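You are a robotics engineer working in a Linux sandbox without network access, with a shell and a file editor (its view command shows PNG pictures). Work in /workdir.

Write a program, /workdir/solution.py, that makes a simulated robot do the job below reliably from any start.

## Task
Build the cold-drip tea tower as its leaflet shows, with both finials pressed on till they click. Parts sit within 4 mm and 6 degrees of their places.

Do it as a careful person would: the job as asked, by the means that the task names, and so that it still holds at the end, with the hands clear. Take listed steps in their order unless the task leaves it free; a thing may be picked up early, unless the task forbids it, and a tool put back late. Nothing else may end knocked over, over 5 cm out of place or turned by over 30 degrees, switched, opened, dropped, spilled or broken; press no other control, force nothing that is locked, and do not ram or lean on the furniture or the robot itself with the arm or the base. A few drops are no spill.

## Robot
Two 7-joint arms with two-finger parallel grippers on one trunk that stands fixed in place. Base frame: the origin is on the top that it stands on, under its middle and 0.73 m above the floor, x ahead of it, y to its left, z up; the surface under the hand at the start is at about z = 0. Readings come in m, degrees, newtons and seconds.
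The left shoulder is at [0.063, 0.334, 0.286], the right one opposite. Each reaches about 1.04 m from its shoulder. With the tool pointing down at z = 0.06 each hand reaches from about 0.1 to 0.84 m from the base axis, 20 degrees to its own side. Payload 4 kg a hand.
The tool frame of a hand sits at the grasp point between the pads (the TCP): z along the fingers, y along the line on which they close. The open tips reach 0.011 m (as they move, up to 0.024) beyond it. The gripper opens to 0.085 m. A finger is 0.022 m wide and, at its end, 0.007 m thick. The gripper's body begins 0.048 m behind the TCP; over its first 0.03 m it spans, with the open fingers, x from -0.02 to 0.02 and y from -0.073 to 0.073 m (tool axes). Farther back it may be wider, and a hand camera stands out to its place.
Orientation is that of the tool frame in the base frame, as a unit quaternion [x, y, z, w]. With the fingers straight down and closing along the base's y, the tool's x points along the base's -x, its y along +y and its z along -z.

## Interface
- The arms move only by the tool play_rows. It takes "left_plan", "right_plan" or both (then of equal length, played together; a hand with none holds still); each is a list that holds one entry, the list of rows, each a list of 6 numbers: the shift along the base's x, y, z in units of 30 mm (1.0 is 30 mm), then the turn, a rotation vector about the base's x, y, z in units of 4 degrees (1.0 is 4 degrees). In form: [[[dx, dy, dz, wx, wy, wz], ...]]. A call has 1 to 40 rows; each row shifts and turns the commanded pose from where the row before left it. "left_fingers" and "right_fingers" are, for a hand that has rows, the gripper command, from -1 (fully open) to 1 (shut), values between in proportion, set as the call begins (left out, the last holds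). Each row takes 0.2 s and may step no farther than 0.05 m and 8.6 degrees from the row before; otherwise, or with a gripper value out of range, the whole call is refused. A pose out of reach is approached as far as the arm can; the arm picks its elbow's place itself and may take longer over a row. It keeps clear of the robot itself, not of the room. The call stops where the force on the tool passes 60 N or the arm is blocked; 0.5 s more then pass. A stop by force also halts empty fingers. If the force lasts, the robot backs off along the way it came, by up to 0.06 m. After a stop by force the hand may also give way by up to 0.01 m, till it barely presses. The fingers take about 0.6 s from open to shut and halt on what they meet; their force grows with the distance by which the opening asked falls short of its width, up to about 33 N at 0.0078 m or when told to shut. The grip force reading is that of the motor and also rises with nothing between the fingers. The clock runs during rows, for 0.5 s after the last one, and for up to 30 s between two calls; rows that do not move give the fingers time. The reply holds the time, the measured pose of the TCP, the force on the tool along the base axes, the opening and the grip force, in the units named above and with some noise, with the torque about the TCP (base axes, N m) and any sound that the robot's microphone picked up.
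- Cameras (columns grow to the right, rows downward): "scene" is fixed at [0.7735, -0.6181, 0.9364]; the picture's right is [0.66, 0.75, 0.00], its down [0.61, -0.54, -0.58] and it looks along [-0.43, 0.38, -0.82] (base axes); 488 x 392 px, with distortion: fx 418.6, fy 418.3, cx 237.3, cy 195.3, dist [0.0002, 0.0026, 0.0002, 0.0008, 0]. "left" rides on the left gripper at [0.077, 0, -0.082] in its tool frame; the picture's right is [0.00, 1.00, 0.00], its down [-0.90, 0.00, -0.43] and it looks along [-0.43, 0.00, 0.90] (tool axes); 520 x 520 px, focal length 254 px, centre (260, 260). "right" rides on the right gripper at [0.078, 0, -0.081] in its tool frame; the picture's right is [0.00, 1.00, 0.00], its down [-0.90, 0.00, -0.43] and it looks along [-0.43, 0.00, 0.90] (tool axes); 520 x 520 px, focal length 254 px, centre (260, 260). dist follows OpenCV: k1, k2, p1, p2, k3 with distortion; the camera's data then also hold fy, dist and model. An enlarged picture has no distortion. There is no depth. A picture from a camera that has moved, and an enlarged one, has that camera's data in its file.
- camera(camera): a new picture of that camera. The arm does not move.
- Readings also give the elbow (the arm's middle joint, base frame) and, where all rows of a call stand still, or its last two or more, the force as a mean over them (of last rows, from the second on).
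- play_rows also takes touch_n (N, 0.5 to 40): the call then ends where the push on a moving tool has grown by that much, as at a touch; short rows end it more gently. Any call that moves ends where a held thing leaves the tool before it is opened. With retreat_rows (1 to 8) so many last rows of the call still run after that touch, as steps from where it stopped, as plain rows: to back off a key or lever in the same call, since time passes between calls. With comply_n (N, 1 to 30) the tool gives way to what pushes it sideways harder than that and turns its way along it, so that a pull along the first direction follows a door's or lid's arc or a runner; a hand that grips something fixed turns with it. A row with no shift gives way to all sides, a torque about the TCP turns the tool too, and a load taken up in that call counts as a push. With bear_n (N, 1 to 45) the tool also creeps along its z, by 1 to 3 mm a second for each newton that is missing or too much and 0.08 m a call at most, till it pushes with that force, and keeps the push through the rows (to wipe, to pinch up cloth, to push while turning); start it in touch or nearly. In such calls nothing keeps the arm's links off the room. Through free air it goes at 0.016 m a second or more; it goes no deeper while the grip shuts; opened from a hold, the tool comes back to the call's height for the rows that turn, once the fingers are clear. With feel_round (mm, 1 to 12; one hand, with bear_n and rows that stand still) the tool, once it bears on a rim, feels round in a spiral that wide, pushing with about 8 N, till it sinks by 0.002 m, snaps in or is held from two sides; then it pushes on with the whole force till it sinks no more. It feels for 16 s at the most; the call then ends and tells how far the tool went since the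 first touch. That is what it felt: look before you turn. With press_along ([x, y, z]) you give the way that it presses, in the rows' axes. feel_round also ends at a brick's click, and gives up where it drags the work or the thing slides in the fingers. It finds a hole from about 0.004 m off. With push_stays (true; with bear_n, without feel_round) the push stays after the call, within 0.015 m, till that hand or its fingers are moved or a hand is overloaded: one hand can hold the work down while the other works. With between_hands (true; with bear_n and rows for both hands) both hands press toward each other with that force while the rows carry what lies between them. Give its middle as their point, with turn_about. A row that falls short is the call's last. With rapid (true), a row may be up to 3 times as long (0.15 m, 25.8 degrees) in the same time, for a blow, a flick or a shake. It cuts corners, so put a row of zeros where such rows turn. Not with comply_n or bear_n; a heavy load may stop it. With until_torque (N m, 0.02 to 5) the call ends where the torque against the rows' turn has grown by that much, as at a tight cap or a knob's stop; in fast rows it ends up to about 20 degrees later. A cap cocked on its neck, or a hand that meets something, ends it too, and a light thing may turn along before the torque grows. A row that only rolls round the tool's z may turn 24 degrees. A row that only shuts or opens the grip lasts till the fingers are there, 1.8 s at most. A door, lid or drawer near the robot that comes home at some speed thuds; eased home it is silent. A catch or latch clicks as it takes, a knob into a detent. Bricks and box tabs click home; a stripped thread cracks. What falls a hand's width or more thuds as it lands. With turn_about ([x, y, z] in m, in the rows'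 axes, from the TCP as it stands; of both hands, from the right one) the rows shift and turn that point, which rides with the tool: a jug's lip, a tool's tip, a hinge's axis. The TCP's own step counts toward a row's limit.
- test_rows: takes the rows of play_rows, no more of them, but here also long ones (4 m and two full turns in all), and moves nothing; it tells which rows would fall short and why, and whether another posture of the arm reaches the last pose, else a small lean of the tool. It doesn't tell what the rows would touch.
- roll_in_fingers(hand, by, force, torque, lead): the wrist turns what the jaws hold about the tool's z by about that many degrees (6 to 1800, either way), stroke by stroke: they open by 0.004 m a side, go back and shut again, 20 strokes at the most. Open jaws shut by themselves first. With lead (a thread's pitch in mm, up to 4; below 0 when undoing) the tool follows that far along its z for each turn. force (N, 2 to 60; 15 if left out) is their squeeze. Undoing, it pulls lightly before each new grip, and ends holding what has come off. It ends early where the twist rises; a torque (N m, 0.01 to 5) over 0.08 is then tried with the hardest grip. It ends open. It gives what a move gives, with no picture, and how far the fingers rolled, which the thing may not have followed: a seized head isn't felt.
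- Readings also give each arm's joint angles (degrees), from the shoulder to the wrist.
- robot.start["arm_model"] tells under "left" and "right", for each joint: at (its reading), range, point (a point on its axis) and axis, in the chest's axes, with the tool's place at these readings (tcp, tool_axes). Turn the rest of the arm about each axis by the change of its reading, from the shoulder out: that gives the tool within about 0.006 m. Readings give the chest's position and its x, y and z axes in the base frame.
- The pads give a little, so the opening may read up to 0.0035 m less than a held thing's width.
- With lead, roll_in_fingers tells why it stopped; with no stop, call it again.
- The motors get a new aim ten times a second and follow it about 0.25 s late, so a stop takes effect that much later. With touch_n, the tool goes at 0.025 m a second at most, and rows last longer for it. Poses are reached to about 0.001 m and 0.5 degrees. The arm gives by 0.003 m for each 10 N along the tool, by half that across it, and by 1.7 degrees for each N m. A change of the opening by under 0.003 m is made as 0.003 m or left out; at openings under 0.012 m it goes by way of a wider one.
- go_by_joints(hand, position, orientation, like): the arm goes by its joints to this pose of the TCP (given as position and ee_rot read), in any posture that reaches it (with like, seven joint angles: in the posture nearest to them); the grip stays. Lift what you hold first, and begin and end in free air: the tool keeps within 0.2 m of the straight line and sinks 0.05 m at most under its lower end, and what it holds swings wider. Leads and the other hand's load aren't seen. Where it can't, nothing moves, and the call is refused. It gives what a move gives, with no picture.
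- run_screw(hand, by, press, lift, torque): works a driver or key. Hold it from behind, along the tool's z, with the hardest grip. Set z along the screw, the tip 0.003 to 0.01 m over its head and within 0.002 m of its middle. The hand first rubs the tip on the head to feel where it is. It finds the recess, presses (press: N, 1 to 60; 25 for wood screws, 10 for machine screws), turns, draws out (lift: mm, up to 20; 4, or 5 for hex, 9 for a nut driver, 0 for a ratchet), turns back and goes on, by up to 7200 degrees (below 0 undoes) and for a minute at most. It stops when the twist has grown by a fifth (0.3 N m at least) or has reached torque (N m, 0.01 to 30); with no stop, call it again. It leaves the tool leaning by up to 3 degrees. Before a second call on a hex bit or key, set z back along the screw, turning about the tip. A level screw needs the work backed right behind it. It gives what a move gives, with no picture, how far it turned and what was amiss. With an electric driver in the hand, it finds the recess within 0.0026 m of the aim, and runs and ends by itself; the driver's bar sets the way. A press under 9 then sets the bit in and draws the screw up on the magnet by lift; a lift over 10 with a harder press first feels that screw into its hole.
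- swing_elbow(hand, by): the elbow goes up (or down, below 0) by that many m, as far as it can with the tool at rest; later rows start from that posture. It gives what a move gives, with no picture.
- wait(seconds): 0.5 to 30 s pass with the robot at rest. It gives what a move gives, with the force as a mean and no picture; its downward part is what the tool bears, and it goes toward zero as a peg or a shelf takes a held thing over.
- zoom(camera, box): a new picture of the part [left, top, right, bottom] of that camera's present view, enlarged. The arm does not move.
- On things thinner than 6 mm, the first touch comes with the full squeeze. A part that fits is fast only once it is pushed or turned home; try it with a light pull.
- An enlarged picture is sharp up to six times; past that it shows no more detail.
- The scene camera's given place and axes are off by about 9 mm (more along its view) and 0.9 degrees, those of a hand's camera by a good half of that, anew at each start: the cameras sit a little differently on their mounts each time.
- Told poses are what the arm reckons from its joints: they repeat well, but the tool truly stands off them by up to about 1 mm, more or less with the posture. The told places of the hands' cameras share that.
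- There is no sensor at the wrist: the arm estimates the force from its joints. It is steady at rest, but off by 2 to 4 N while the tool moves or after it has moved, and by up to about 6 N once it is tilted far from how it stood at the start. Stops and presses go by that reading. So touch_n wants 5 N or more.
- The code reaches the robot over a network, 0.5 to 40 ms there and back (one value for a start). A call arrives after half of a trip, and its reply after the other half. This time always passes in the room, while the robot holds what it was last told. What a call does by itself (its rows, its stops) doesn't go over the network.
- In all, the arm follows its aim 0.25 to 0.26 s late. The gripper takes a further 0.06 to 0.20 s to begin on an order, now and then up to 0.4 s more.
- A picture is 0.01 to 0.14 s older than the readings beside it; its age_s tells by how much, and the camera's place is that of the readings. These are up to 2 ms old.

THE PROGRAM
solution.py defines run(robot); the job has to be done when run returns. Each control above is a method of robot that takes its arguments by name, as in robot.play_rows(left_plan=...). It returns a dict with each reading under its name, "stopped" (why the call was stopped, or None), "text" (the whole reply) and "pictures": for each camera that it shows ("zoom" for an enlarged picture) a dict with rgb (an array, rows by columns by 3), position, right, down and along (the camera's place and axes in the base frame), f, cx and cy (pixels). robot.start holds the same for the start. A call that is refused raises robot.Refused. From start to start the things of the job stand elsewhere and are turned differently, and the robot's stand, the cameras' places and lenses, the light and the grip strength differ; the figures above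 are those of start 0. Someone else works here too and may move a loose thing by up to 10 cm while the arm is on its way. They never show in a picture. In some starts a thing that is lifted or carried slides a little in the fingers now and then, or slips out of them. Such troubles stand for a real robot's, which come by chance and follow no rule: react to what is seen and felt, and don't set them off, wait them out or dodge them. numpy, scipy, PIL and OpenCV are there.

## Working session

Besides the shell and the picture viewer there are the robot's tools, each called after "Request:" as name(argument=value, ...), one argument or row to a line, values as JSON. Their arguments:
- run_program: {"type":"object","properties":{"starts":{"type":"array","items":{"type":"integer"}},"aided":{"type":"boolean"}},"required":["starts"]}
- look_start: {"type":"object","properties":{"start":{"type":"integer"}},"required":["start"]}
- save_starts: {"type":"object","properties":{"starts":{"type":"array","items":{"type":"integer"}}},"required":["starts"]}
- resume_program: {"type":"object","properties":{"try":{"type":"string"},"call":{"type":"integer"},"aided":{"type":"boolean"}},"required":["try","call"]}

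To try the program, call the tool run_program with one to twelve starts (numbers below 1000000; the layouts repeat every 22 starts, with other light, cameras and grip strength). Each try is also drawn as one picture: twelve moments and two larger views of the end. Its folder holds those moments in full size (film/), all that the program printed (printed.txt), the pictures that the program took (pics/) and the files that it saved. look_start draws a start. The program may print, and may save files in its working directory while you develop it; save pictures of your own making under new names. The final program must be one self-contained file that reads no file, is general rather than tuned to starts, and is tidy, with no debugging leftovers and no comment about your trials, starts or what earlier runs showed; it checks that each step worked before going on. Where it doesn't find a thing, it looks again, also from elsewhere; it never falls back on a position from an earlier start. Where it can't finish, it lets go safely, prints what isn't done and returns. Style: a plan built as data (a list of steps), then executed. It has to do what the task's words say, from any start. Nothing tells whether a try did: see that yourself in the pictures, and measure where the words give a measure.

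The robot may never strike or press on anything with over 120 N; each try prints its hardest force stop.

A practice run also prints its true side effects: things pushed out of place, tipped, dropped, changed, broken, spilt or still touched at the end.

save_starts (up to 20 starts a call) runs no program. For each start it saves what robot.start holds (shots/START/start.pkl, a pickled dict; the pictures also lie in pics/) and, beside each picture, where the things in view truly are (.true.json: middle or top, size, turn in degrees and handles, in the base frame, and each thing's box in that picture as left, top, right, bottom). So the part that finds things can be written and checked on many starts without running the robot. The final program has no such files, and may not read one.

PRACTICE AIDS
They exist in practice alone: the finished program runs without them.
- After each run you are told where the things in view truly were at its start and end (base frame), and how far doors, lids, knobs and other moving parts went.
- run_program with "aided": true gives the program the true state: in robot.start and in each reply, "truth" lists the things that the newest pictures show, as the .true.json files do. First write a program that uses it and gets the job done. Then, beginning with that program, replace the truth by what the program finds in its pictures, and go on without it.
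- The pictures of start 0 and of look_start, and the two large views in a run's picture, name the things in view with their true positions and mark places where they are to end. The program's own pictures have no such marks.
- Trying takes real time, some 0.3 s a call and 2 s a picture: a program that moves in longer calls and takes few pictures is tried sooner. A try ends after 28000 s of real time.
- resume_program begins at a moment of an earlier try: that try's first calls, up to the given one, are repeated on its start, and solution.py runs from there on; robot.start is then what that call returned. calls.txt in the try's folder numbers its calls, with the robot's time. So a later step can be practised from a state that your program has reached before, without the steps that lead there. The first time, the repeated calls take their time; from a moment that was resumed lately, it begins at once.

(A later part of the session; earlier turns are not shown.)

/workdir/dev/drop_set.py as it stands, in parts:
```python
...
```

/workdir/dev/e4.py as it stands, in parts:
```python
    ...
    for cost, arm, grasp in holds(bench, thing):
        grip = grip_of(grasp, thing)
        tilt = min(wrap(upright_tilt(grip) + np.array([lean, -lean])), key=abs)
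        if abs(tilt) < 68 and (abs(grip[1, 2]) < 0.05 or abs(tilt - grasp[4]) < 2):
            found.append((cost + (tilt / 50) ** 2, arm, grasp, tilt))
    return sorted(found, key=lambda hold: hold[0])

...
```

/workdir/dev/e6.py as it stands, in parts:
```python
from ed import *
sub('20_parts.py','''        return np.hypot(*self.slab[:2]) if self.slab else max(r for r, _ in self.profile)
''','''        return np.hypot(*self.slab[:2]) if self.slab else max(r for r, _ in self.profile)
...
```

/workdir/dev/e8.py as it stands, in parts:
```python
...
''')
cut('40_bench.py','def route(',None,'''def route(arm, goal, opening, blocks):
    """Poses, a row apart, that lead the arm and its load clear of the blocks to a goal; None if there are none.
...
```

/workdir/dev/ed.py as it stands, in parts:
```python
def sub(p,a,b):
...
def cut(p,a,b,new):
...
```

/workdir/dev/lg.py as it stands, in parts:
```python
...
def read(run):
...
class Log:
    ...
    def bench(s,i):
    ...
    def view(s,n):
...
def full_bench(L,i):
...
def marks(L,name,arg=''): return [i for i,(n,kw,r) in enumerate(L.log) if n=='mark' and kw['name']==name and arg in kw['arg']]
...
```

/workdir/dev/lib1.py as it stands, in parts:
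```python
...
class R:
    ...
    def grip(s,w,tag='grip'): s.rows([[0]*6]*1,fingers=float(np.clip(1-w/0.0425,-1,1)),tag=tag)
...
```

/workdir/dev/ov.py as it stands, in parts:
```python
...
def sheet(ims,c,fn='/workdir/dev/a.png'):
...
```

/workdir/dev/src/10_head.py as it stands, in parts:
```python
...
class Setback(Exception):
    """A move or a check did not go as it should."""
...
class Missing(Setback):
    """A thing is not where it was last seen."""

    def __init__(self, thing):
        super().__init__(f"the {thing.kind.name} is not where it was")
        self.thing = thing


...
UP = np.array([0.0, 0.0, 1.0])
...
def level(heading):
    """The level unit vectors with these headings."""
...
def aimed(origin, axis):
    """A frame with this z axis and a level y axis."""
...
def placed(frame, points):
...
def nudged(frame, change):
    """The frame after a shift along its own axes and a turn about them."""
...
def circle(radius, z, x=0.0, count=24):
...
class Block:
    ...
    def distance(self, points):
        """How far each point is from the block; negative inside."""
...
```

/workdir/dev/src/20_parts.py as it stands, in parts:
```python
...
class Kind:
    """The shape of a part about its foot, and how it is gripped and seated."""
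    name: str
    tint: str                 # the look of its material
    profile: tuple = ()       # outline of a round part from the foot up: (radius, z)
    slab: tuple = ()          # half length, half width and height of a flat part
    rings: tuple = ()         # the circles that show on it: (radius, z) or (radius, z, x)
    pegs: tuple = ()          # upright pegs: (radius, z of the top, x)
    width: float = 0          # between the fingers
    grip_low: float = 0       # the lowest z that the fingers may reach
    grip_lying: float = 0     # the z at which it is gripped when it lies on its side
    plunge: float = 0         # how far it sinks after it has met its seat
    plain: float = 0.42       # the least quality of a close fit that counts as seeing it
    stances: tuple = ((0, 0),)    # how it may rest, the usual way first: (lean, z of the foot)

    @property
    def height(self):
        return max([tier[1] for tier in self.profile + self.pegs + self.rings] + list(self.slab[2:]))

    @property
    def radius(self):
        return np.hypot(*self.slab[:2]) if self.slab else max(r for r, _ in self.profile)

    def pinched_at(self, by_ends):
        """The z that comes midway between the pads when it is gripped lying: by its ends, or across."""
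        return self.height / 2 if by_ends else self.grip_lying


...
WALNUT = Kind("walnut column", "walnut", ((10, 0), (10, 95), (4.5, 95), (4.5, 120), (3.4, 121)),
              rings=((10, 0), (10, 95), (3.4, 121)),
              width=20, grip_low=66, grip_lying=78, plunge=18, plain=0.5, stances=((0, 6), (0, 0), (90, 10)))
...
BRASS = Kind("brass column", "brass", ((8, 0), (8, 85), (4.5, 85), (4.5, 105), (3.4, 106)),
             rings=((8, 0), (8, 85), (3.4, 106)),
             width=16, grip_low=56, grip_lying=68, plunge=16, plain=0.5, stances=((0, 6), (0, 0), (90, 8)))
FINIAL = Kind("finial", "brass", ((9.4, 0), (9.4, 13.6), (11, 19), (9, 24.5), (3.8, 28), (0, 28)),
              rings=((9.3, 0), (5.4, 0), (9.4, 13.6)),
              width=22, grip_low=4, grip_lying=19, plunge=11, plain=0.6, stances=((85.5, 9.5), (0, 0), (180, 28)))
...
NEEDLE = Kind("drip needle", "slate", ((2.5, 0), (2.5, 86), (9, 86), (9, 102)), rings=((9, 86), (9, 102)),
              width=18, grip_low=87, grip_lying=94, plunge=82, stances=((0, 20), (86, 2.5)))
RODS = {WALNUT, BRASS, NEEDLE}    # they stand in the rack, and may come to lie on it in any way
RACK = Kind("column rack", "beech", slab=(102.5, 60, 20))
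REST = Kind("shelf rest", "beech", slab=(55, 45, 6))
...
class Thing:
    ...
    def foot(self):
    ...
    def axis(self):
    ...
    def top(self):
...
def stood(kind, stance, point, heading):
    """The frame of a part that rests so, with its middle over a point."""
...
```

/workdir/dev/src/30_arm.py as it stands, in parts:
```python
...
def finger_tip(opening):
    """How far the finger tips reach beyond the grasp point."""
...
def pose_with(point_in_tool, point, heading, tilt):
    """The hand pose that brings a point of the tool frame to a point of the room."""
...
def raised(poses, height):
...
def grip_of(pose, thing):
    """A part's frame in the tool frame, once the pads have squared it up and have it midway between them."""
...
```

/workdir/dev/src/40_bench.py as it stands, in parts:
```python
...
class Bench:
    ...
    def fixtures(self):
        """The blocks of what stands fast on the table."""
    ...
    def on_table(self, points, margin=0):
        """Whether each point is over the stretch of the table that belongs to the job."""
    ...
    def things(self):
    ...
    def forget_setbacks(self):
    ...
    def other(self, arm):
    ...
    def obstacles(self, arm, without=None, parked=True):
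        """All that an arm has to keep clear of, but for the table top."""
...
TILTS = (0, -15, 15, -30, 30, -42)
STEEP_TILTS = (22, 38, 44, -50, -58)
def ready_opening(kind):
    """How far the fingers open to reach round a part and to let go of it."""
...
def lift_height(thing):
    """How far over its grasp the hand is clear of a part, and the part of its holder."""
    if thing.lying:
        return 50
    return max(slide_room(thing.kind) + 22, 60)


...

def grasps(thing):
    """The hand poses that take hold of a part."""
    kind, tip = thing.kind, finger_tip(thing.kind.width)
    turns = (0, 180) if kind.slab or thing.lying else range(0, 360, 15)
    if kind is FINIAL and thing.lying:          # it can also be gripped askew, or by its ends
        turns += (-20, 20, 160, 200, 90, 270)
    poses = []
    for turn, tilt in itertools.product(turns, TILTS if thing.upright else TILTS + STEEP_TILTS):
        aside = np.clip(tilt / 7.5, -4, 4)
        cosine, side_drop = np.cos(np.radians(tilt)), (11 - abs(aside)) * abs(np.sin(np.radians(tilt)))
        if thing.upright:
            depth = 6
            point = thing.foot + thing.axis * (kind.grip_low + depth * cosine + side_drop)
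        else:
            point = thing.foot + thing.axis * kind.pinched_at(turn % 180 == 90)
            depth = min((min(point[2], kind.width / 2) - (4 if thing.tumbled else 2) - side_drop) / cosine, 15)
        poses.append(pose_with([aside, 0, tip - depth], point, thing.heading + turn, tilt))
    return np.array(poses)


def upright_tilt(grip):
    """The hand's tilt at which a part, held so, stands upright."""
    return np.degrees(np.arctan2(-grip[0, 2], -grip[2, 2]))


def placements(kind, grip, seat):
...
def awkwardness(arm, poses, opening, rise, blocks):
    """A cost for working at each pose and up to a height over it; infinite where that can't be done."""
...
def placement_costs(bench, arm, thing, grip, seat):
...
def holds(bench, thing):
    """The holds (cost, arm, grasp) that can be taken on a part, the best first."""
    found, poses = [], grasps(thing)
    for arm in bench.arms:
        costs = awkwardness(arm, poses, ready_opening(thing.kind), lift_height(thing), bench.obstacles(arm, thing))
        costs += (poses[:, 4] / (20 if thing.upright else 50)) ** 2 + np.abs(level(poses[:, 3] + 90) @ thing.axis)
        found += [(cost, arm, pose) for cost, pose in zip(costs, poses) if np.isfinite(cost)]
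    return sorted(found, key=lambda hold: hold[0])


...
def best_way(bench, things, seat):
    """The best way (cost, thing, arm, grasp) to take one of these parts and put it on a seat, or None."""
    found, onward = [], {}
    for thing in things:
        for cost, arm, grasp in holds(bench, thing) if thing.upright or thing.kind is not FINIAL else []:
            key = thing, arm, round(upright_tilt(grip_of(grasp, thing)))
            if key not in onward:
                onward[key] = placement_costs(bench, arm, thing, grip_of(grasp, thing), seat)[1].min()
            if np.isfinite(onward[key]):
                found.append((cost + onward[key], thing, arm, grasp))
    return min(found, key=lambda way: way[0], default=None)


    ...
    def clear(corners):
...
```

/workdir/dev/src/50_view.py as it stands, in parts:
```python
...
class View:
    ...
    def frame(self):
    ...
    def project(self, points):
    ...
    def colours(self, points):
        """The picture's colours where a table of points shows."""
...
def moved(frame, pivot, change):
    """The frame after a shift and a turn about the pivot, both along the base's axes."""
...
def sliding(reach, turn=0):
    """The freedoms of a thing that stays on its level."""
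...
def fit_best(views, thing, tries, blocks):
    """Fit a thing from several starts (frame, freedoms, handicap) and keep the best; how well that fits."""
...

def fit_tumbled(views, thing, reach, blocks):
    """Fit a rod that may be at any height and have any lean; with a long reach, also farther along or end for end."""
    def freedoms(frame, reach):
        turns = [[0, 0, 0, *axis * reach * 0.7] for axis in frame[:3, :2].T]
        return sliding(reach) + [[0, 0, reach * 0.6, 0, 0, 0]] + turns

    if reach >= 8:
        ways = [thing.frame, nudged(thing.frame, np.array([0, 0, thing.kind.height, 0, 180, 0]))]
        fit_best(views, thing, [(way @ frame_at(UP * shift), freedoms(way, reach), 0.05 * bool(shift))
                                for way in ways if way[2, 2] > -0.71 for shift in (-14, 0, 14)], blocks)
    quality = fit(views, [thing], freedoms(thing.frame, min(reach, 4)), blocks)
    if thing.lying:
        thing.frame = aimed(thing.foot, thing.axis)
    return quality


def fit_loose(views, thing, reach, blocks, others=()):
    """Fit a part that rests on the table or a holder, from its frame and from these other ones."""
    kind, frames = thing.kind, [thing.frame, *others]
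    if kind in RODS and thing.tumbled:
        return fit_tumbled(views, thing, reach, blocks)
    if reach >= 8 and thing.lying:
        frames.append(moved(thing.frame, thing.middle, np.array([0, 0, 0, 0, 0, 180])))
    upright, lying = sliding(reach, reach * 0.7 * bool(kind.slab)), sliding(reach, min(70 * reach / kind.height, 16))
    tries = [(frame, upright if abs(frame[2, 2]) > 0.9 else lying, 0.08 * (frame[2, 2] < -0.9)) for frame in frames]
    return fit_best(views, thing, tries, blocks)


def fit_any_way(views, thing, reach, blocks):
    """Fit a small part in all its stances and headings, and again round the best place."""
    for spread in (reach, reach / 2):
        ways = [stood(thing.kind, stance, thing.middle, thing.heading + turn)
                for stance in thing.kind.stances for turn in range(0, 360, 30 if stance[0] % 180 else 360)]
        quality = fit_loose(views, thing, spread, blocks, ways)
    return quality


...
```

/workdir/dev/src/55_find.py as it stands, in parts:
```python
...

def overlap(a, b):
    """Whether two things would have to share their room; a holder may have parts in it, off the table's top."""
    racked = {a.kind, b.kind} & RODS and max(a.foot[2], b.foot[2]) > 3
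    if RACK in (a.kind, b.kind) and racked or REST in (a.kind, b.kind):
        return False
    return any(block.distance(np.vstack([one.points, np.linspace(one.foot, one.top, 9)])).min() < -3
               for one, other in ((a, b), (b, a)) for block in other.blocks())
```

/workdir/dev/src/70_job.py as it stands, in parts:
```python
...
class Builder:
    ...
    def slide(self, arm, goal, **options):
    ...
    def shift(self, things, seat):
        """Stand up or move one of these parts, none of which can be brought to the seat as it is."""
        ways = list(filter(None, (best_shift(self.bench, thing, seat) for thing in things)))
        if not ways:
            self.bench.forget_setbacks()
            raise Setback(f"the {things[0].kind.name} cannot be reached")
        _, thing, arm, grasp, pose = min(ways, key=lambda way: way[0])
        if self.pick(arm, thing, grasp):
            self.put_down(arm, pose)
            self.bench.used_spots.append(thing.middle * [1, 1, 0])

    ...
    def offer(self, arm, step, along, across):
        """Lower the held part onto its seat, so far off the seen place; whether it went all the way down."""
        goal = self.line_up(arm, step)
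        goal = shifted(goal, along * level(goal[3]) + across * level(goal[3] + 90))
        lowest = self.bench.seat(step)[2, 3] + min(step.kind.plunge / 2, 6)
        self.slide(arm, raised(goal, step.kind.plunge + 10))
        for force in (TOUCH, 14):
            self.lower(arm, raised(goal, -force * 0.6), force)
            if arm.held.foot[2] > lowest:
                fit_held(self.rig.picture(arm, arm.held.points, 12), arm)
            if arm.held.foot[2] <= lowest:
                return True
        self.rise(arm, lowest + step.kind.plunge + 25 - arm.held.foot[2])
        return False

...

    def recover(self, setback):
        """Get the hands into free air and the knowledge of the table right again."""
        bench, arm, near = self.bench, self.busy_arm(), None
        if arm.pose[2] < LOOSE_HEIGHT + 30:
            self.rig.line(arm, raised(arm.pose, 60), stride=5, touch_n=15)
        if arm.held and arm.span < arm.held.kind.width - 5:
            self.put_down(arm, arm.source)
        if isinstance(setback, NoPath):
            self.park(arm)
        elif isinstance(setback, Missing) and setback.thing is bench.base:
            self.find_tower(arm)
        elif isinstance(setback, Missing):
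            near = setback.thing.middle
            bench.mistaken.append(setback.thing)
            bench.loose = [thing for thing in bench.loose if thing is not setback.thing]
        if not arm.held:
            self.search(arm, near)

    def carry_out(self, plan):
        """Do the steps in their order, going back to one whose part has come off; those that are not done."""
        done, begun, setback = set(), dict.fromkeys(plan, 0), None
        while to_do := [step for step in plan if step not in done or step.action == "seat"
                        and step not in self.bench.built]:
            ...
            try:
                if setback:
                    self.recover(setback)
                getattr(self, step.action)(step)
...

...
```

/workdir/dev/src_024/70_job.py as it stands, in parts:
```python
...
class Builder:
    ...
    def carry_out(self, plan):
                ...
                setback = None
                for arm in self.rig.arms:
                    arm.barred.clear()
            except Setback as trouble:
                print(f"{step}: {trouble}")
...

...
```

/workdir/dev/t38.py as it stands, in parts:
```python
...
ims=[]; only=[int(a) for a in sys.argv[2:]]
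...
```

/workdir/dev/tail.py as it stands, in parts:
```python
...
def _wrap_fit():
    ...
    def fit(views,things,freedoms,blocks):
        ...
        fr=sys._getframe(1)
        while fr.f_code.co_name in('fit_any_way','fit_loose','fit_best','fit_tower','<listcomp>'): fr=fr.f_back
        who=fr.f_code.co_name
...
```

```bash
cd /workdir/dev; cat ed.py; cat > e1.py <<'E'
from ed import *
sub('20_parts','''    def pinched_at(self, by_ends):''','''    @property
    def pivots(self):
        """The heights about which it looks much the same end for end: its middle, and that of its longest stretch."""
        return self.height / 2, np.mean(max(itertools.pairwise(z for _, z in self.profile), key=np.ptp))

    def pinched_at(self, by_ends):''')
sub('50_view','''        ways = [thing.frame, nudged(thing.frame, np.array([0, 0, thing.kind.height, 0, 180, 0]))]
''','''        ways = [thing.frame] + [nudged(thing.frame, np.array([0, 0, 2 * z, 0, 180, 0])) for z in thing.kind.pivots]
''')
sub('50_view','''        frames.append(moved(thing.frame, thing.middle, np.array([0, 0, 0, 0, 0, 180])))
''','''        frames += [moved(thing.frame, thing.foot + thing.axis * z, np.array([0, 0, 0, 0, 0, 180])) for z in kind.pivots]
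''')
s=open('src/55_find.py').read(); i=s.index('def overlap(a, b):')
open('src/55_find.py','w').write(s[:i]+'''def overlap(a, b):
    """Whether two things would have to share their room; a rod may have its foot in the rack, off the table's top."""
    def depths(thing, other, skin):
        points = np.vstack([np.linspace(thing.foot, thing.top, 9)] + [thing.points] * skin)
        return -np.min([block.distance(points) for block in other.blocks()], axis=0)

    for part, holder in ((a, b), (b, a)):
        if holder.kind is REST:
            return False
        if holder.kind is RACK and part.kind in RODS:
            return (depths(part, holder, False) > 3).sum() > 2 * (part.foot[2] > 3)
    return max(depths(a, b, True).max(), depths(b, a, True).max()) > 3
''')
sub('10_head','''    """A thing is not where it was last seen."""

    def __init__(self, thing):
        super().__init__(f"the {thing.kind.name} is not where it was")''','''    """A thing is not to be had where it was last seen."""

    def __init__(self, thing, why="is not where it was"):
        super().__init__(f"the {thing.kind.name} {why}")''')
sub('70_job','''            self.bench.forget_setbacks()
            raise Setback(f"the {things[0].kind.name} cannot be reached")''','''            for arm in self.rig.arms:
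                arm.barred.clear()
            raise Missing(things[0], "cannot be reached")''')
sub('70_job','''        self.slide(arm, raised(goal, step.kind.plunge + 10))
''','''        self.slide(arm, raised(goal, step.kind.plunge + 10), stride=5, touch_n=14)
''')
sub('70_job','''    def recover(self, setback):
        """Get the hands into free air and the knowledge of the table right again."""''','''    def recover(self, setback, afresh):
        """Get the hands into free air, empty if afresh, and the knowledge of the table right again."""''')
sub('70_job','''        if arm.held and arm.span < arm.held.kind.width - 5:''','''        if arm.held and (afresh or arm.span < arm.held.kind.width - 5):''')
sub('70_job','''                    self.recover(setback)''','''                    self.recover(setback, begun[step] % 4 == 0)''')
E
python e1.py; cat > t40.py <<'E'
from lg import *
import dataclasses
rng=np.random.default_rng(0); tot=np.zeros(4)
for run in sorted(glob.glob('/workdir/runs/02[23]*/log.pkl')):
    run=run.split('/')[-2]; L=Log(run); i=marks(L,'seat','brass column (second)')[0]; b=full_bench(L,i)
    b.loose=[t for t in b.loose if t.kind is not BRASS]; rack=next(t for t in b.holders if t.kind is RACK); n=0; res=np.zeros(4)
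    blocks=b.fixtures()+[x for t in b.things() for x in t.blocks()]
    while n<25:
        p=rack.foot+np.append(rng.normal(0,110,2),0); f=stood(BRASS,(90,8),p,rng.uniform(0,360)); t=Thing(BRASS,f)
        d=min(x.distance(t.points).min() for x in blocks)
        if d<0 or d>25 or not b.on_table(p,10): continue
        n+=1; ok=[bool(holds(b,Thing(dataclasses.replace(BRASS,grip_lying=g),f))) for g in (68,42,16)]
        res+=[1,ok[0],ok[0] or ok[1],any(ok)]
    tot+=res; print(run,res)
print(tot/tot[0])
E
timeout 550 python t40.py; timeout 200 python t38.py 026_start26 922
```

```text
def sub(p,a,b):
    p='/workdir/dev/src/'+p; s=open(p).read(); assert s.count(a)==1,(p,a,s.count(a)); open(p,'w').write(s.replace(a,b))
def cut(p,a,b,new):
    p='/workdir/dev/src/'+p; s=open(p).read(); assert s.count(a)==1,(p,a,s.count(a)); i=s.index(a); j=s.index(b,i) if b else len(s); open(p,'w').write(s[:i]+new+s[j:])
022_start29 [25. 17. 19. 24.]
022_start31 [25. 14. 18. 20.]
022_start35 [25. 10. 19. 21.]
022_start36 [25. 20. 22. 22.]
022_start38 [25. 16. 20. 21.]
022_start43 [25. 19. 20. 22.]
023_start37 [25. 18. 20. 22.]
023_start39 [25. 15. 21. 22.]
023_start40 [25. 20. 21. 23.]
023_start49 [25. 13. 17. 20.]
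023_start50 [25. 15. 18. 19.]
023_start52 [25. 18. 22. 24.]
[1.   0.65 0.79 0.87]
   cand brass column [ 520. -236.   59.] -> [ 528. -229.   59.] 0 0 q 0.27
   cand brass column [ 536. -120.   59.] -> [ 538. -128.   59.] 0 0 q 0.48
   cand brass column [ 520. -236.   53.] -> [ 528. -229.   53.] 0 0 q 0.29
   cand brass column [ 536. -124.   53.] -> [ 538. -128.   53.] 0 0 q 0.49
   cand brass column [ 496. -216.    8.] -> [ 501. -210.    8.] 145 90 q 0.44
   cand brass column [ 524. -232.    8.] -> [ 532. -223.    8.] -34 90 q 0.64
   cand brass column [ 468. -196.    8.] -> [ 460. -201.    8.] 144 90 q 0.29
   cand brass column [ 560. -244.    8.] -> [ 560. -244.    8.] -12 90 q 0.00
   cand brass column [ 496. -217.   10.] -> [ 501. -210.   11.] 145 93 q 0.48
   cand brass column [ 499. -218.   10.] -> [ 519. -222.   12.] -34 86 q 0.52
   cand brass column [ 500. -217.   12.] -> [ 519. -222.   12.] -34 86 q 0.52
   cand brass column [ 497. -216.   10.] -> [ 493. -224.   14.] 146 88 q 0.40
_start26 922 brass column  tilt 90 | q 0.00 [33.9 -7.   0. ] lean 90  7.6sTraceback (most recent call last):
  File "/workdir/dev/e1.py", line 2, in <module>
    sub('20_parts','''    def pinched_at(self, by_ends):''','''    @property
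    ~~~^^^^^^^^^^^^^^^^^^^^^^^^^^^^^^^^^^^^^^^^^^^^^^^^^^^^^^^^^^^^^^^^^^^^^
        def pivots(self):
        ^^^^^^^^^^^^^^^^^
    ...<2 lines>...
    
    
        def pinched_at(self, by_ends):''')
        ^^^^^^^^^^^^^^^^^^^^^^^^^^^^^^^^^^
  File "/workdir/dev/ed.py", line 2, in sub
    p='/workdir/dev/src/'+p; s=open(p).read(); assert s.count(a)==1,(p,a,s.count(a)); open(p,'w').write(s.replace(a,b))
                               ~~~~^^^
FileNotFoundError: [Errno 2] No such file or directory: '/workdir/dev/src/20_parts'
```

```bash
cd /workdir/dev; cp -r src src_026; sed -i "s#p='/workdir/dev/src/'+p;#p='/workdir/dev/src/'+p.removesuffix('.py')+'.py';#" ed.py; python e1.py; cat > e2.py <<'E'
from ed import *
cut('40_bench','def grasps(thing):','def upright_tilt','''def grasps(thing):
    """The hand poses that take hold of a part, and costs for how far they are from its plainest grasp."""
    kind, tip = thing.kind, finger_tip(thing.kind.width)
    turns = (0, 180) if kind.slab or thing.lying else range(0, 360, 15)
    if kind is FINIAL and thing.lying:          # it can also be gripped askew, or by its ends
        turns += (-20, 20, 160, 200, 90, 270)
    lower_down = (0, 26, 52) if thing.lying and kind in (WALNUT, BRASS) else (0,)
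    poses, costs = [], []
    for turn, tilt, down in itertools.product(turns, TILTS if thing.upright else TILTS + STEEP_TILTS, lower_down):
        aside = np.clip(tilt / 7.5, -4, 4)
        cosine, side_drop = np.cos(np.radians(tilt)), (11 - abs(aside)) * abs(np.sin(np.radians(tilt)))
        askew = abs(level(thing.heading + turn + 90) @ thing.axis)
        if thing.upright:
            depth = 6
            point = thing.foot + thing.axis * (kind.grip_low + depth * cosine + side_drop)
            costs.append((tilt / 20) ** 2 + 10 * askew)
        else:
            point = thing.foot + thing.axis * (kind.pinched_at(turn % 180 == 90) - down)
            depth = min((min(point[2], kind.width / 2) - (4 if thing.tumbled else 2) - side_drop) / cosine, 15)
            costs.append((tilt / 50) ** 2 + askew + down / 10)
        poses.append(pose_with([aside, 0, tip - depth], point, thing.heading + turn, tilt))
    return np.array(poses), np.array(costs)


''')
cut('40_bench','    found, poses = [], grasps(thing)','    return sorted(found, key=lambda hold: hold[0])','''    found, (poses, oddness) = [], grasps(thing)
    for arm in bench.arms:
        costs = awkwardness(arm, poses, ready_opening(thing.kind), lift_height(thing), bench.obstacles(arm, thing))
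        found += [(cost, arm, pose) for cost, pose in zip(costs + oddness, poses) if np.isfinite(cost)]
''')
sub('40_bench','''            key = thing, arm, round(upright_tilt(grip_of(grasp, thing)))
            if key not in onward:
                onward[key] = placement_costs(bench, arm, thing, grip_of(grasp, thing), seat)[1].min()
''','''            grip = grip_of(grasp, thing)
            key = thing, arm, round(upright_tilt(grip)), round(np.linalg.norm(grip[:3, 3]) / 10)
            if key not in onward:
                onward[key] = placement_costs(bench, arm, thing, grip, seat)[1].min()
''')
E
python e2.py; timeout 200 python t38.py 026_start26 922 | tail -1; timeout 300 python t38.py 026_start24; cat fake.py; cat fk.sh
```

```text
_start26 922 brass column  tilt 90 | q 0.50 [20.5 -6.3  0. ] lean 90  10.3s
_start24 117 flask         tilt 0 | q 0.47 [-0.9  0.9  0. ] lean 0  4.0s
_start24 158 flask         tilt 90 | q 0.48 [-0.  -0.4  0. ] lean 90  3.6s
_start24 293 walnut column tilt 49 | q 0.45 [-756.3 -239.8  -48. ] lean 90  8.7s
_start24 335 walnut column tilt 49 | q 0.61 [-18.7   0.1 -18.3] lean 131 T 9.8s
_start24 964 walnut column tilt 90 | q 0.73 [0.6 1.1 0. ] lean 90  10.1s
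"""Kinematic dry run of the plan with perfect sight."""
from held import *
import layouts, traceback
from t17 import true_leaflet
def known():
    try: return pickle.load(open('lay.pkl','rb'))
    except Exception: pass
    K={}
    for run in sorted(glob.glob('/workdir/runs/0[12][0-9]_*/log.pkl')):
        run=run.split('/')[-2]; s=int(run.split('start')[1])%22
        if run<'019': continue
        L=Log(run); m=marks(L,'seat')
        if not m: continue
        b=full_bench(L,m[0]); K[s]=dict(edge=b.edge,leaflet=true_leaflet(L)[0].frame@frame_at([-10,0,17.3]),things=[(t.kind.name,t.frame) for t in b.things()])
    pickle.dump(K,open('lay.pkl','wb')); return K
RNG=np.random.default_rng(0)
class FakeRig(Rig):
    def __init__(s,arms): s.arms=arms; s.snaps=0; s.time=0; s.b=None
    def set(s,arm,frame):
        for _ in range(3):
            points,axes,turn=arm.chain(arm.joints); J=np.vstack([np.cross(axes,points[7]-points[:7]).T/1000,axes.T])
            w=np.append((frame[:3,3]-points[7])/1000,cv2.Rodrigues(frame[:3,:3]@turn.T)[0])
            arm.joints=arm.joints+np.degrees(J.T@np.linalg.solve(J@J.T+1e-5*np.eye(6),w))
        arm.frame=arm.aim=frame
        if arm.held: arm.held.frame=frame@arm.grip
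    def call(s,*a,**k): return dict(stopped=None,text='')
    def picture(s,*a): return None
    def play(s,arm,poses,opening=None,**o):
        for p in poses: s.set(arm,tool_frame(p)); s.time+=0.2
        if opening is not None: arm.opening=opening
        return s.call()
    def fingers(s,arm,opening):
        arm.opening=opening
        if opening==0: arm.opening=min(s.b.loose,key=lambda t:np.linalg.norm(t.points-arm.pose[:3],axis=1).min()).kind.width
    def unfold(s,arm,pose): s.n=getattr(s,'n',0)+1; arm.joints=arm.joint_angles(pose); s.set(arm,tool_frame(pose)); return s.call()
class Fake(Builder):
    def __init__(s,b):
        s.bench=b; s.rig=FakeRig(b.arms); s.rig.b=b; s.pressed=[]; s.notes=[]
        for a in b.arms: s.rig.unfold(a,b.park_pose(a))
    def sight(s,*a): pass
    check_neighbours=inspect=search=sight
    def sight_tower(s,*a): return [0]
    def lower(s,arm,goal,force=8): s.check_links(arm,goal); s.rig.line(arm,raised(goal,4))
    def press(s,step): s.rig.snaps=len(s.pressed)-1; Builder.press(s,step)
    def put_down(s,arm,pose): s.notes.append('%s:%s%d>%d'%(arm.held.kind.name[:3],arm.name[0],arm.source[4],pose[4])); th=arm.held; Builder.put_down(s,arm,pose); th.frame=moved(th.frame,th.middle,np.r_[RNG.uniform(-3,3,2),0,0,0,RNG.uniform(-10,10)])
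layouts.fit=layouts.fit_held=lambda *a:1
K=known(); layouts.ATTEMPTS=6
def bench(s):
    b=bench_of(s); b.leaflet=None; T=truth_of(s); left=b.holders[0].foot[1]>0
    for t in T:
        if t['name']=='leaflet': b.leaflet=Thing(LEAFLET,frame_at(np.array(t['centre'])*1000,t['yaw']+90,-60)@frame_at([-10,0,17.3]))
    if s==7: b.loose.append(Thing(FINIAL,stood(FINIAL,FINIAL.stances[0],np.array([400,30,0.]),30)))
    k=K.get(s) or K[1 if left else 9]
    b.edge=k['edge']; b.leaflet=b.leaflet or Thing(LEAFLET,k['leaflet'])
    if s in K:
        th=[Thing(KINDS[n],f) for n,f in k['things']]; b.loose+=[t for t in th if t.kind in(BREW,FLASK) and not any(o.kind is t.kind for o in b.loose)]
    return b
def shake(b,rng):
    for t in b.loose:
        if t.kind is FINIAL or t.kind in(BREW,FLASK,BASKET,WATER,LID) and rng.random()<0.25:
            f=t.frame
            for _ in range(50):
                t.frame=f; t.frame=moved(f,t.middle,np.r_[level(rng.uniform(0,360))*rng.uniform(0,100),0,0,rng.uniform(-180,180)*(t.kind is FINIAL)])
                if b.on_table(t.middle,40) and min(x.distance(t.points).min() for x in b.fixtures()+[x for o in b.things() if o is not t for x in o.blocks()])>15: break
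            else: t.frame=f
if __name__=='__main__':
    for a in sys.argv[1:]:
        s=int(a); b=bench(s%22)
        if s>=22: shake(b,np.random.default_rng(s))
        plan=[st for st in PLAN if any(t.kind is st.kind for t in b.loose)]
        plan=[st for st in plan if st.on is BASE or any(p.kind is st.on for p in plan)]
        F=Fake(b); t0=time.time(); left=F.carry_out(plan); F.stand_back(); print(s,'LEFT %d'%len(left) if left else 'ok',F.notes,'u%d %.0fs %.0fs'%(F.rig.n,F.rig.time,time.time()-t0),flush=True)
#!/bin/bash
# fk.sh from to
export OMP_NUM_THREADS=1 OPENBLAS_NUM_THREADS=1; cd /workdir/dev
timeout ${T:-570} python fake.py $(seq $1 2 $2) > o1.txt 2>&1 &  timeout ${T:-570} python fake.py $(seq $(($1+1)) 2 $2) > o2.txt 2>&1; wait
cat o1.txt o2.txt | uniq | sed "s/panel 6: seat the//; s/'fin://g; s/'//g" | cut -c1-150 | awk '/^[0-9]+ ok/{n++; if(p)print; p=0; next}{print; p=($0 !~ /^[0-9]+ LEFT/)}END{print n" ok"}'
```

```bash
cd /workdir/dev; python t38.py 026_start24 293 335; python - <<'E'
from lg import *
L=Log('026_start24'); ims=[]
for i in (293,335):
    ns=[kw['n'] for n,kw,r in L.log[i:i+30] if n=='view'][:4]
    for n in ns:
        v=L.view(n); T=[t for t in v.truth if 'walnut' in t['name']]; print(n,[(t['centre'],t['yaw'],t['tilt']) for t in T])
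        p=v.project(np.array([630,270,40.])); x,y=np.clip(p.astype(int),80,440); im=v.rgb[y-80:y+80,x-80:x+80,::-1]
        ims.append(cv2.resize(np.ascontiguousarray(im),(400,400),interpolation=cv2.INTER_CUBIC))
sheet(ims,4)
E
```

```text
   cand walnut column [660. 276.  66.] -> [662. 276.  66.] 0 0 q 0.34
   cand walnut column [616. 272.  66.] -> [617. 270.  66.] 0 0 q 0.31
   cand walnut column [660. 276.  60.] -> [658. 276.  60.] 0 0 q 0.32
   cand walnut column [628. 272.  60.] -> [629. 272.  60.] 0 0 q 0.28
   cand walnut column [-108.   72.   10.] -> [-108.   53.   10.] -85 90 q 0.45
   cand walnut column [640. 272.  10.] -> [640. 272.  10.] -174 90 q 0.00
   cand walnut column [-112.   40.   10.] -> [-105.   33.   10.] -84 90 q 0.46
   cand walnut column [649. 273.  56.] -> [632. 272.  39.] -173 131 q 0.80
   cand walnut column [649. 273.  56.] -> [632. 272.  39.] -173 131 q 0.80
   cand walnut column [648. 273.  53.] -> [632. 272.  39.] -173 131 q 0.80
_start24 293 walnut column tilt 49 | q 0.45 [-756.3 -239.8  -48. ] lean 90  8.2s
   cand walnut column [692. 264.  66.] -> [693. 265.  66.] 0 0 q 0.46
   cand walnut column [664. 276.  66.] -> [665. 277.  66.] 0 0 q 0.34
   cand walnut column [692. 264.  60.] -> [693. 265.  60.] 0 0 q 0.41
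   cand walnut column [660. 276.  60.] -> [660. 277.  60.] 0 0 q 0.33
   cand walnut column [660. 276.  10.] -> [660. 276.  10.] 7 90 q 0.00
   cand walnut column [628. 272.  10.] -> [628. 272.  10.] -174 90 q 0.00
   cand walnut column [496. 384.  10.] -> [490. 389.  10.] 180 90 q 0.40
   cand walnut column [638. 272.  49.] -> [632. 273.  40.] -174 131 q 0.61
   cand walnut column [638. 272.  49.] -> [632. 273.  41.] -173 131 q 0.60
   cand walnut column [639. 273.  49.] -> [632. 272.  41.] -173 131 q 0.60
   cand walnut column [638. 273.  50.] -> [652. 275.  57.] 7 49 q 0.59
_start24 335 walnut column tilt 49 | q 0.61 [-18.7   0.1 -18.3] lean 131 T 9.5s
295 [([0.69, 0.264, 0.067], 178.0, 5), ([0.651, 0.273, 0.058], -149.0, 49)]
298 [([0.69, 0.264, 0.067], 178.0, 5), ([0.651, 0.273, 0.058], -149.0, 49)]
301 [([0.69, 0.264, 0.067], 178.0, 5), ([0.651, 0.273, 0.058], -149.0, 49)]
304 [([0.69, 0.264, 0.067], 178.0, 5), ([0.651, 0.273, 0.058], -149.0, 49)]
337 [([0.69, 0.264, 0.067], 178.0, 5), ([0.651, 0.273, 0.058], -149.0, 49)]
340 [([0.69, 0.264, 0.067], 178.0, 5), ([0.651, 0.273, 0.058], -149.0, 49)]
343 [([0.69, 0.264, 0.067], 178.0, 5), ([0.651, 0.273, 0.058], -149.0, 49)]
346 [([0.69, 0.264, 0.067], 178.0, 5), ([0.651, 0.273, 0.058], -149.0, 49)]
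```

View /workdir/dev/a.png

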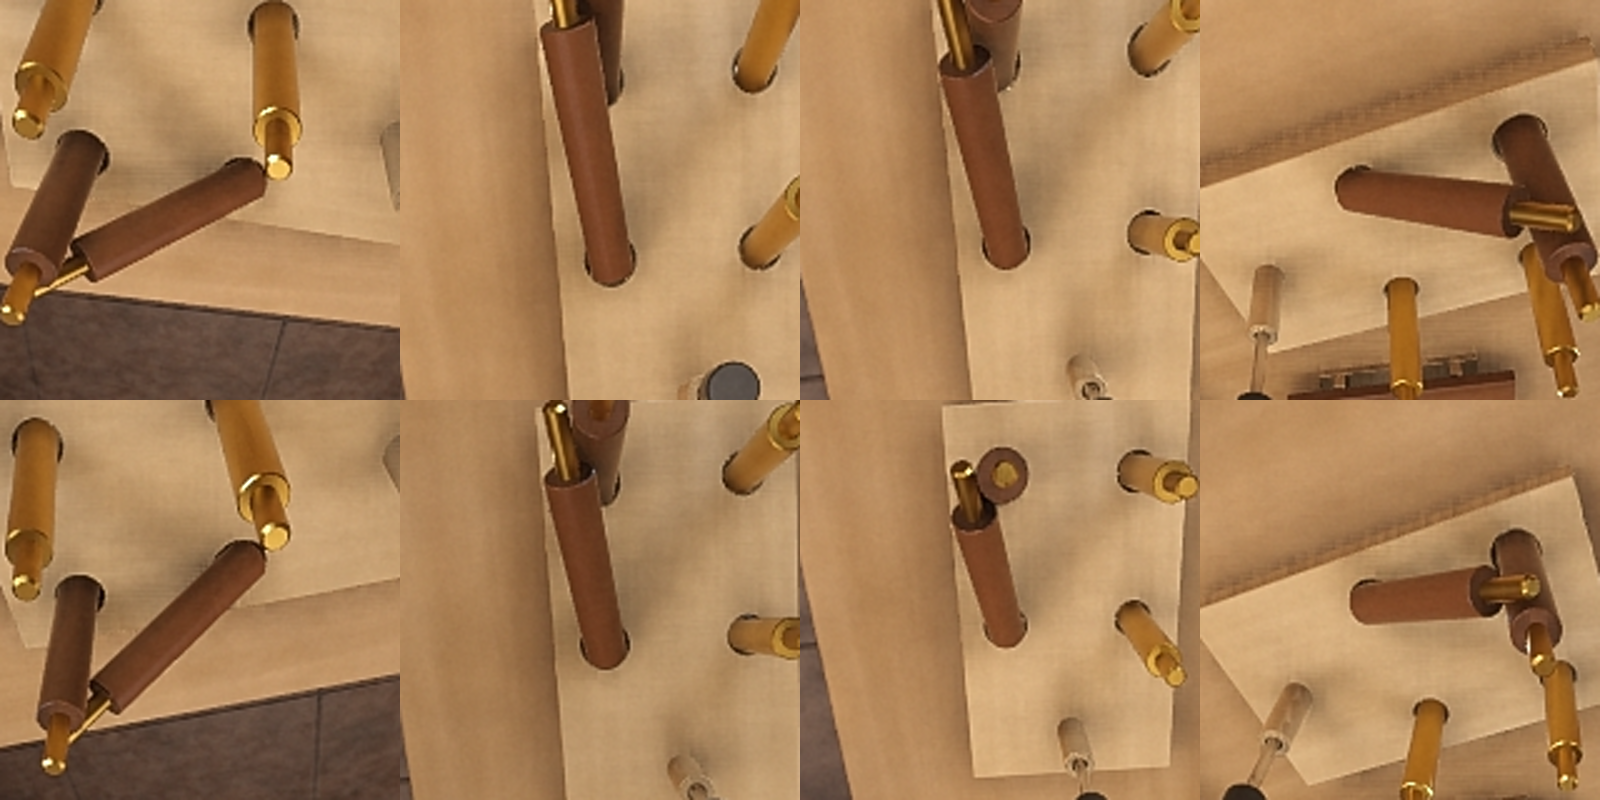

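```bash
cd /workdir/dev; cat > e3.py <<'E'
from ed import *
sub('50_view','if way[2, 2] > -0.71 for','if way[2, 2] > -0.3 for')
cut('55_find','def overlap(a, b):',None,'''def overlap(a, b):
    """Whether two things would have to share their room; rods may lean on one another, or stand in the rack."""
    def inside(thing, other):
        points = np.linspace(thing.foot, thing.top, 9)
        if not {a.kind, b.kind} <= RODS | {RACK}:
            points = np.vstack([points, thing.points])
        return (np.min([block.distance(points) for block in other.blocks()], axis=0) < -3).sum()

    for part, holder in ((a, b), (b, a)):
        if holder.kind is REST:
            return False
        if holder.kind is RACK and part.kind in RODS:
            return inside(part, holder) > 2 * (part.foot[2] > 3)
    return inside(a, b) + inside(b, a) > 0
''')
E
python e3.py; timeout 280 python t38.py '026*' | grep -v "lean 0 "; timeout 280 python t36.py '025*' walnut brass drip
```

```text
_start22 392 ['walnut column'] NOT FOUND
_start24 158 flask         tilt 90 | q 0.48 [-0.  -0.4  0. ] lean 90  3.3s
_start24 293 walnut column tilt 49 | q 0.78 [ 0.7  1.5 -1.8] lean 50 T 5.6s
_start24 335 walnut column tilt 49 | q 0.59 [ 0.8  2.6 -1.8] lean 49 T 5.9s
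_start24 964 walnut column tilt 90 | q 0.73 [0.6 1.1 0. ] lean 90  10.2s
_start26 372 walnut column tilt 0 | q 0.62 [-1.4  1.2 -3.5] lean 2 T 6.6s
_start26 551 brew glass    tilt 90 | q 0.44 [-2.4 -0.9  0. ] lean 90  3.5s
_start26 650 leaf basket   tilt 82 | q 0.55 [-1.4 -0.4 -0.1] lean 83  2.9s
_start26 863 brass column  tilt 10 | q 0.63 [-1.1  0.3 -1.4] lean 10 T 6.0s
_start26 922 brass column  tilt 90 | q 0.50 [20.5 -6.3  0. ] lean 90  10.1s
_start28 545 brew glass    tilt 90 | q 0.47 [-0.5 -0.7  0. ] lean 90  3.4s
_start28 1448 finial        tilt 84 | q 0.65 [ 0.9  1.1 -0.4] lean 86  2.2s
22 508 walnut column tilt 35  | q 0.76 [ 0.9  0.1 -0.6] lean 35 T 6.4s
22 543 walnut column tilt 109  | q 0.75 [ 0.4  0.4 -0.9] lean 108 T 7.6s
22 578 brass column  tilt 90  | q 0.63 [ 1.   0.6 -0.8] lean 90 T 8.9s
22 613 brass column  tilt 90  | q 0.56 [-18.2  -6.8  -1.9] lean 90 T 10.1s
22 648 drip needle   tilt 101  | q 0.62 [ 1.   1.5 -5.2] lean 96 T 6.6s
24 513 walnut column tilt 90  | q 0.74 [ 1.1  1.5 -1.2] lean 90 T 9.8s
24 548 walnut column tilt 90  | q 0.34 [-266.1  -38.6  728.9] lean 91 T 6.0s
24 583 brass column  tilt 0  | q 0.74 [0.1 1.4 0.1] lean 0 T 6.6s
24 618 brass column  tilt 0  | q 0.67 [  0.1   1.6 -14. ] lean 0  5.5s
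24 653 drip needle   tilt 1  | q 0.60 [0.5 2.2 0. ] lean 0  3.5s
26 556 walnut column tilt 36  | q 0.69 [-1.   0.2 -3.2] lean 36 T 7.0s
26 591 walnut column tilt 37  | q 0.69 [-0.8 -0.2 -2.2] lean 36 T 6.7s
26 626 brass column  tilt 90  | q 0.55 [-0.5  0.  -7.1] lean 87 T 8.0s
26 661 brass column  tilt 101  | q 0.56 [-0.3  0.4 -1.2] lean 101 T 8.2s
26 696 drip needle   tilt 1  | q 0.54 [0.2 1.  0. ] lean 0  5.1s
28 509 walnut column tilt 48  | q 0.71 [0.4 0.  0.2] lean 48 T 6.2s
28 544 walnut column tilt 48  | q 0.73 [ 0.3 -0.2 -0.7] lean 48 T 6.8s
28 579 brass column  tilt 90  | q 0.63 [ 0.6 -0.2 -0.1] lean 90 T 7.6s
28 619 brass column  tilt 90  | q 0.56 [20.7  8.   0. ] lean 90  10.1s
28 654 drip needle   tilt 0  | q 0.55 [-0.5 -0.3  0. ] lean 0  7.0s
```

```bash
cd /workdir/dev; timeout 280 python t36.py '025*' brass
```

```text
22 578 brass column  tilt 90  | q 0.63 [ 1.   0.6 -0.8] lean 90 T 8.8s
22 613 brass column  tilt 90  | q 0.56 [-18.2  -6.8  -1.9] lean 90 T 10.9s
24 583 brass column  tilt 0  | q 0.74 [0.1 1.4 0.1] lean 0 T 6.7s
24 618 brass column  tilt 0  | q 0.67 [  0.1   1.6 -14. ] lean 0  5.8s
26 626 brass column  tilt 90  | q 0.55 [-0.5  0.  -7.1] lean 87 T 8.4s
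26 661 brass column  tilt 101  | q 0.56 [-0.3  0.4 -1.2] lean 101 T 7.9s
28 579 brass column  tilt 90  | q 0.63 [ 0.6 -0.2 -0.1] lean 90 T 7.5s
28 619 brass column  tilt 90  | q 0.56 [20.7  8.   0. ] lean 90  9.8s
```

View /workdir/dev/a.png

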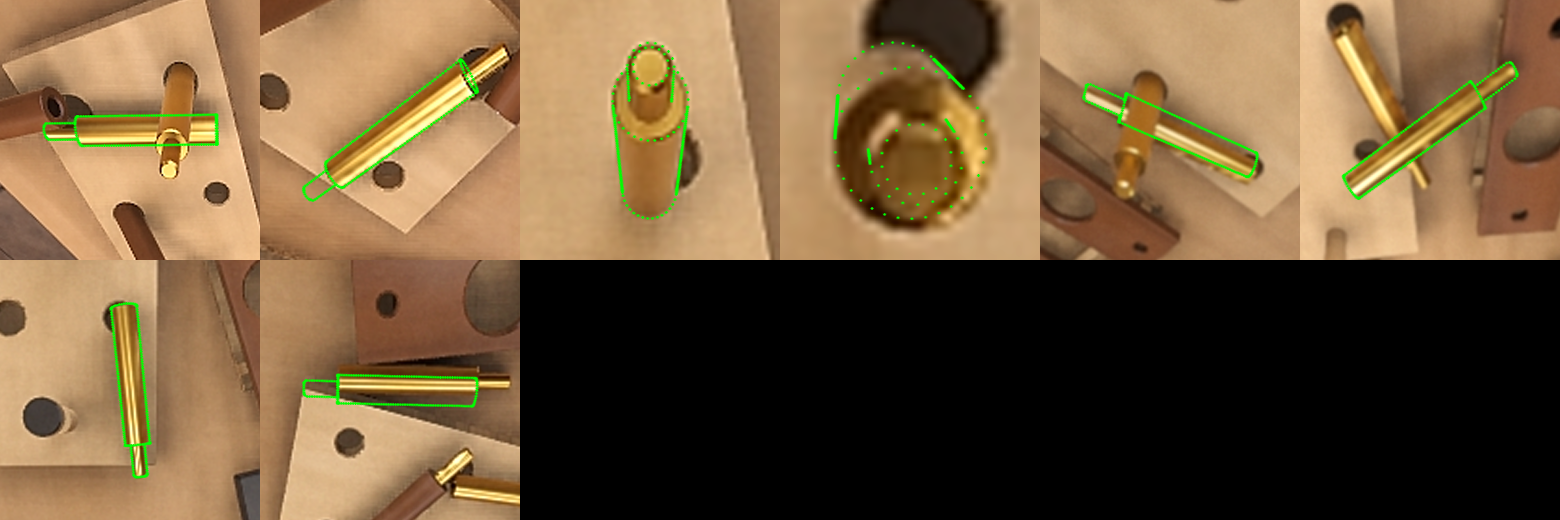

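```bash
cd /workdir/dev; cat > e4.py <<'E'
from ed import *
cut('20_parts','''    @property
    def pivots(self):''','    def pinched_at','')
sub('20_parts','RODS = {WALNUT, BRASS, NEEDLE}    # they','COLUMNS = {WALNUT, BRASS}\nRODS = COLUMNS | {NEEDLE}         # they')
sub('40_bench','kind in (WALNUT, BRASS) else','kind in COLUMNS else')
sub('50_view','''        ways = [thing.frame] + [nudged(thing.frame, np.array([0, 0, 2 * z, 0, 180, 0])) for z in thing.kind.pivots]
''','''        ways = [thing.frame, end_for_end(thing.frame, thing.kind.height)]
''')
sub('50_view','''def fit_tumbled(''','''def end_for_end(frame, length):
    return nudged(frame, np.array([0, 0, length, 0, 180, 0]))


def fit_tumbled(''')
cut('50_view','def fit_loose(','def fit_any_way','''def fit_resting(views, thing, reach, blocks, others=()):
    """Fit a part that rests in one of its stances, from its frame and from these other ones."""
    kind, frames = thing.kind, [thing.frame, *others]
    if reach >= 8 and thing.lying:
        frames.append(moved(thing.frame, thing.middle, np.array([0, 0, 0, 0, 0, 180])))
    upright, lying = sliding(reach, reach * 0.7 * bool(kind.slab)), sliding(reach, min(70 * reach / kind.height, 16))
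    tries = [(frame, upright if abs(frame[2, 2]) > 0.9 else lying, 0.08 * (frame[2, 2] < -0.9)) for frame in frames]
    return fit_best(views, thing, tries, blocks)


def fit_loose(views, thing, reach, blocks):
    """Fit a part on the table or a holder; a fallen column has its peg at the end where the views show brass."""
    fitter = fit_tumbled if thing.kind in RODS and thing.tumbled else fit_resting
    quality = fitter(views, thing, reach, blocks)
    if not (views and reach >= 8 and thing.kind in COLUMNS and abs(thing.axis[2]) < 0.3):
        return quality
    body = thing.kind.profile[1][1]
    peg = np.array([circle(2.5, body + z, count=6) for z in range(4, 14, 2)])

    def yellowness(frame):
        logs = np.log([view.colours(placed(frame, peg)) + 4 for view in views])
        return np.mean(logs[..., 1] - logs[..., 2])

    thing.frame = max(thing.frame, end_for_end(thing.frame, body), key=yellowness)
    return fitter(views, thing, 4, blocks)


''')
sub('50_view','quality = fit_loose(views, thing, spread, blocks, ways)','quality = fit_resting(views, thing, spread, blocks, ways)')
E
python e4.py; sed -i "s/'fit_any_way','fit_loose',/'fit_any_way','fit_loose','fit_resting',/" tail.py; timeout 280 python t38.py '026*' | grep -v "lean 0 "; timeout 280 python t36.py '025*' walnut brass drip
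```

```text
_start22 392 ['walnut column'] NOT FOUND
_start24 158 flask         tilt 90 | q 0.48 [-0.  -0.4  0. ] lean 90  3.1s
_start24 293 walnut column tilt 49 | q 0.78 [ 0.7  1.5 -1.8] lean 50 T 5.5s
_start24 335 walnut column tilt 49 | q 0.59 [ 0.8  2.6 -1.8] lean 49 T 5.9s
_start24 964 walnut column tilt 90 | q 0.73 [0.6 1.1 0. ] lean 90  9.0s
_start26 372 walnut column tilt 0 | q 0.62 [-1.4  1.2 -3.5] lean 2 T 5.7s
_start26 551 brew glass    tilt 90 | q 0.44 [-2.4 -0.9  0. ] lean 90  3.2s
_start26 650 leaf basket   tilt 82 | q 0.55 [-1.4 -0.4 -0.1] lean 83  2.7s
_start26 863 brass column  tilt 10 | q 0.63 [-1.1  0.3 -1.4] lean 10 T 5.9s
_start26 922 brass column  tilt 90 | q 0.44 [3.  5.9 0. ] lean 90  9.6s
_start28 545 brew glass    tilt 90 | q 0.47 [-0.4 -0.6  0. ] lean 90  2.9s
_start28 1448 finial        tilt 84 | q 0.65 [ 0.9  1.1 -0.4] lean 86  2.2s
22 508 walnut column tilt 35  | q 0.76 [ 0.9  0.1 -0.6] lean 35 T 5.8s
22 543 walnut column tilt 109  | q 0.75 [ 0.4  0.4 -0.9] lean 108 T 6.5s
22 578 brass column  tilt 90  | q 0.64 [ 1.   0.7 -0.7] lean 90 T 7.2s
22 613 brass column  tilt 90  | q 0.60 [ 1.5  0.4 -1.8] lean 89 T 8.9s
22 648 drip needle   tilt 101  | q 0.62 [ 1.   1.5 -5.2] lean 96 T 5.2s
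24 513 walnut column tilt 90  | q 0.74 [ 1.1  1.5 -1.2] lean 90 T 8.6s
24 548 walnut column tilt 90  | q 0.37 [-271.4  -91.1  723.3] lean 111 T 5.1s
24 583 brass column  tilt 0  | q 0.74 [0.1 1.4 0.1] lean 0 T 5.3s
24 618 brass column  tilt 0  | q 0.67 [  0.1   1.6 -14. ] lean 0  5.2s
24 653 drip needle   tilt 1  | q 0.60 [0.5 2.2 0. ] lean 0  3.6s
26 556 walnut column tilt 36  | q 0.69 [-1.   0.2 -3.2] lean 36 T 5.7s
26 591 walnut column tilt 37  | q 0.69 [-0.8 -0.2 -2.2] lean 36 T 5.7s
26 626 brass column  tilt 90  | q 0.55 [-0.5  0.  -7.2] lean 87 T 7.3s
26 661 brass column  tilt 101  | q 0.56 [-0.3  0.4 -1.2] lean 101 T 7.2s
26 696 drip needle   tilt 1  | q 0.54 [0.2 1.  0. ] lean 0  4.5s
28 509 walnut column tilt 48  | q 0.71 [0.4 0.  0.2] lean 48 T 5.6s
28 544 walnut column tilt 48  | q 0.73 [ 0.3 -0.2 -0.7] lean 48 T 5.6s
28 579 brass column  tilt 90  | q 0.63 [ 0.6 -0.2 -0.1] lean 90 T 6.3s
28 619 brass column  tilt 90  | q 0.00 [ 2.1 -6.2 -7.2] lean 99 T 7.9s
28 654 drip needle   tilt 0  | q 0.55 [-0.5 -0.3  0. ] lean 0  5.5s
```

```bash
cd /workdir/dev; python - <<'E'
from ed import *
sub('50_view','''    if thing.lying:
        thing.frame = aimed(thing.foot, thing.axis)
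    return quality''','''    if thing.lying:
        thing.frame = aimed(thing.foot - UP * min(thing.points[:, 2].min(), 0), thing.axis)
    return quality''')
E
./fk.sh 0 43
```

```text
 finial (second): no clear path for the right hand
8 ok [l43>-41, r15>15, r-42>43] u17 354s 27s
 finial (second): no clear path for the right hand
30 ok [r29>-54, r0>0, r-49>35] u15 336s 25s
 finial (second): the finial cannot be reached
 finial (second): no finial was found
38 LEFT 5 [r44>-41] u8 201s 7s
 finial (second): no clear path for the right hand
5 ok [l44>-40, r14>15, r44>-41, r44>44, l44>-41] u21 403s 59s
 finial (second): no clear path for the left hand
21 LEFT 5 [l44>-41, l29>30, l29>29, l29>29, l29>29, l29>29, l29>29, l29>29, l29>29] u19 313s 38s
 finial (first): no clear path for the right hand
 finial (second): no clear path for the right hand
27 ok [r38>-47, r0>0, l44>-41] u19 391s 38s
 finial (second): no clear path for the right hand
39 ok [l21>-62, r0>0, r44>-41] u20 352s 33s
42 ok
```

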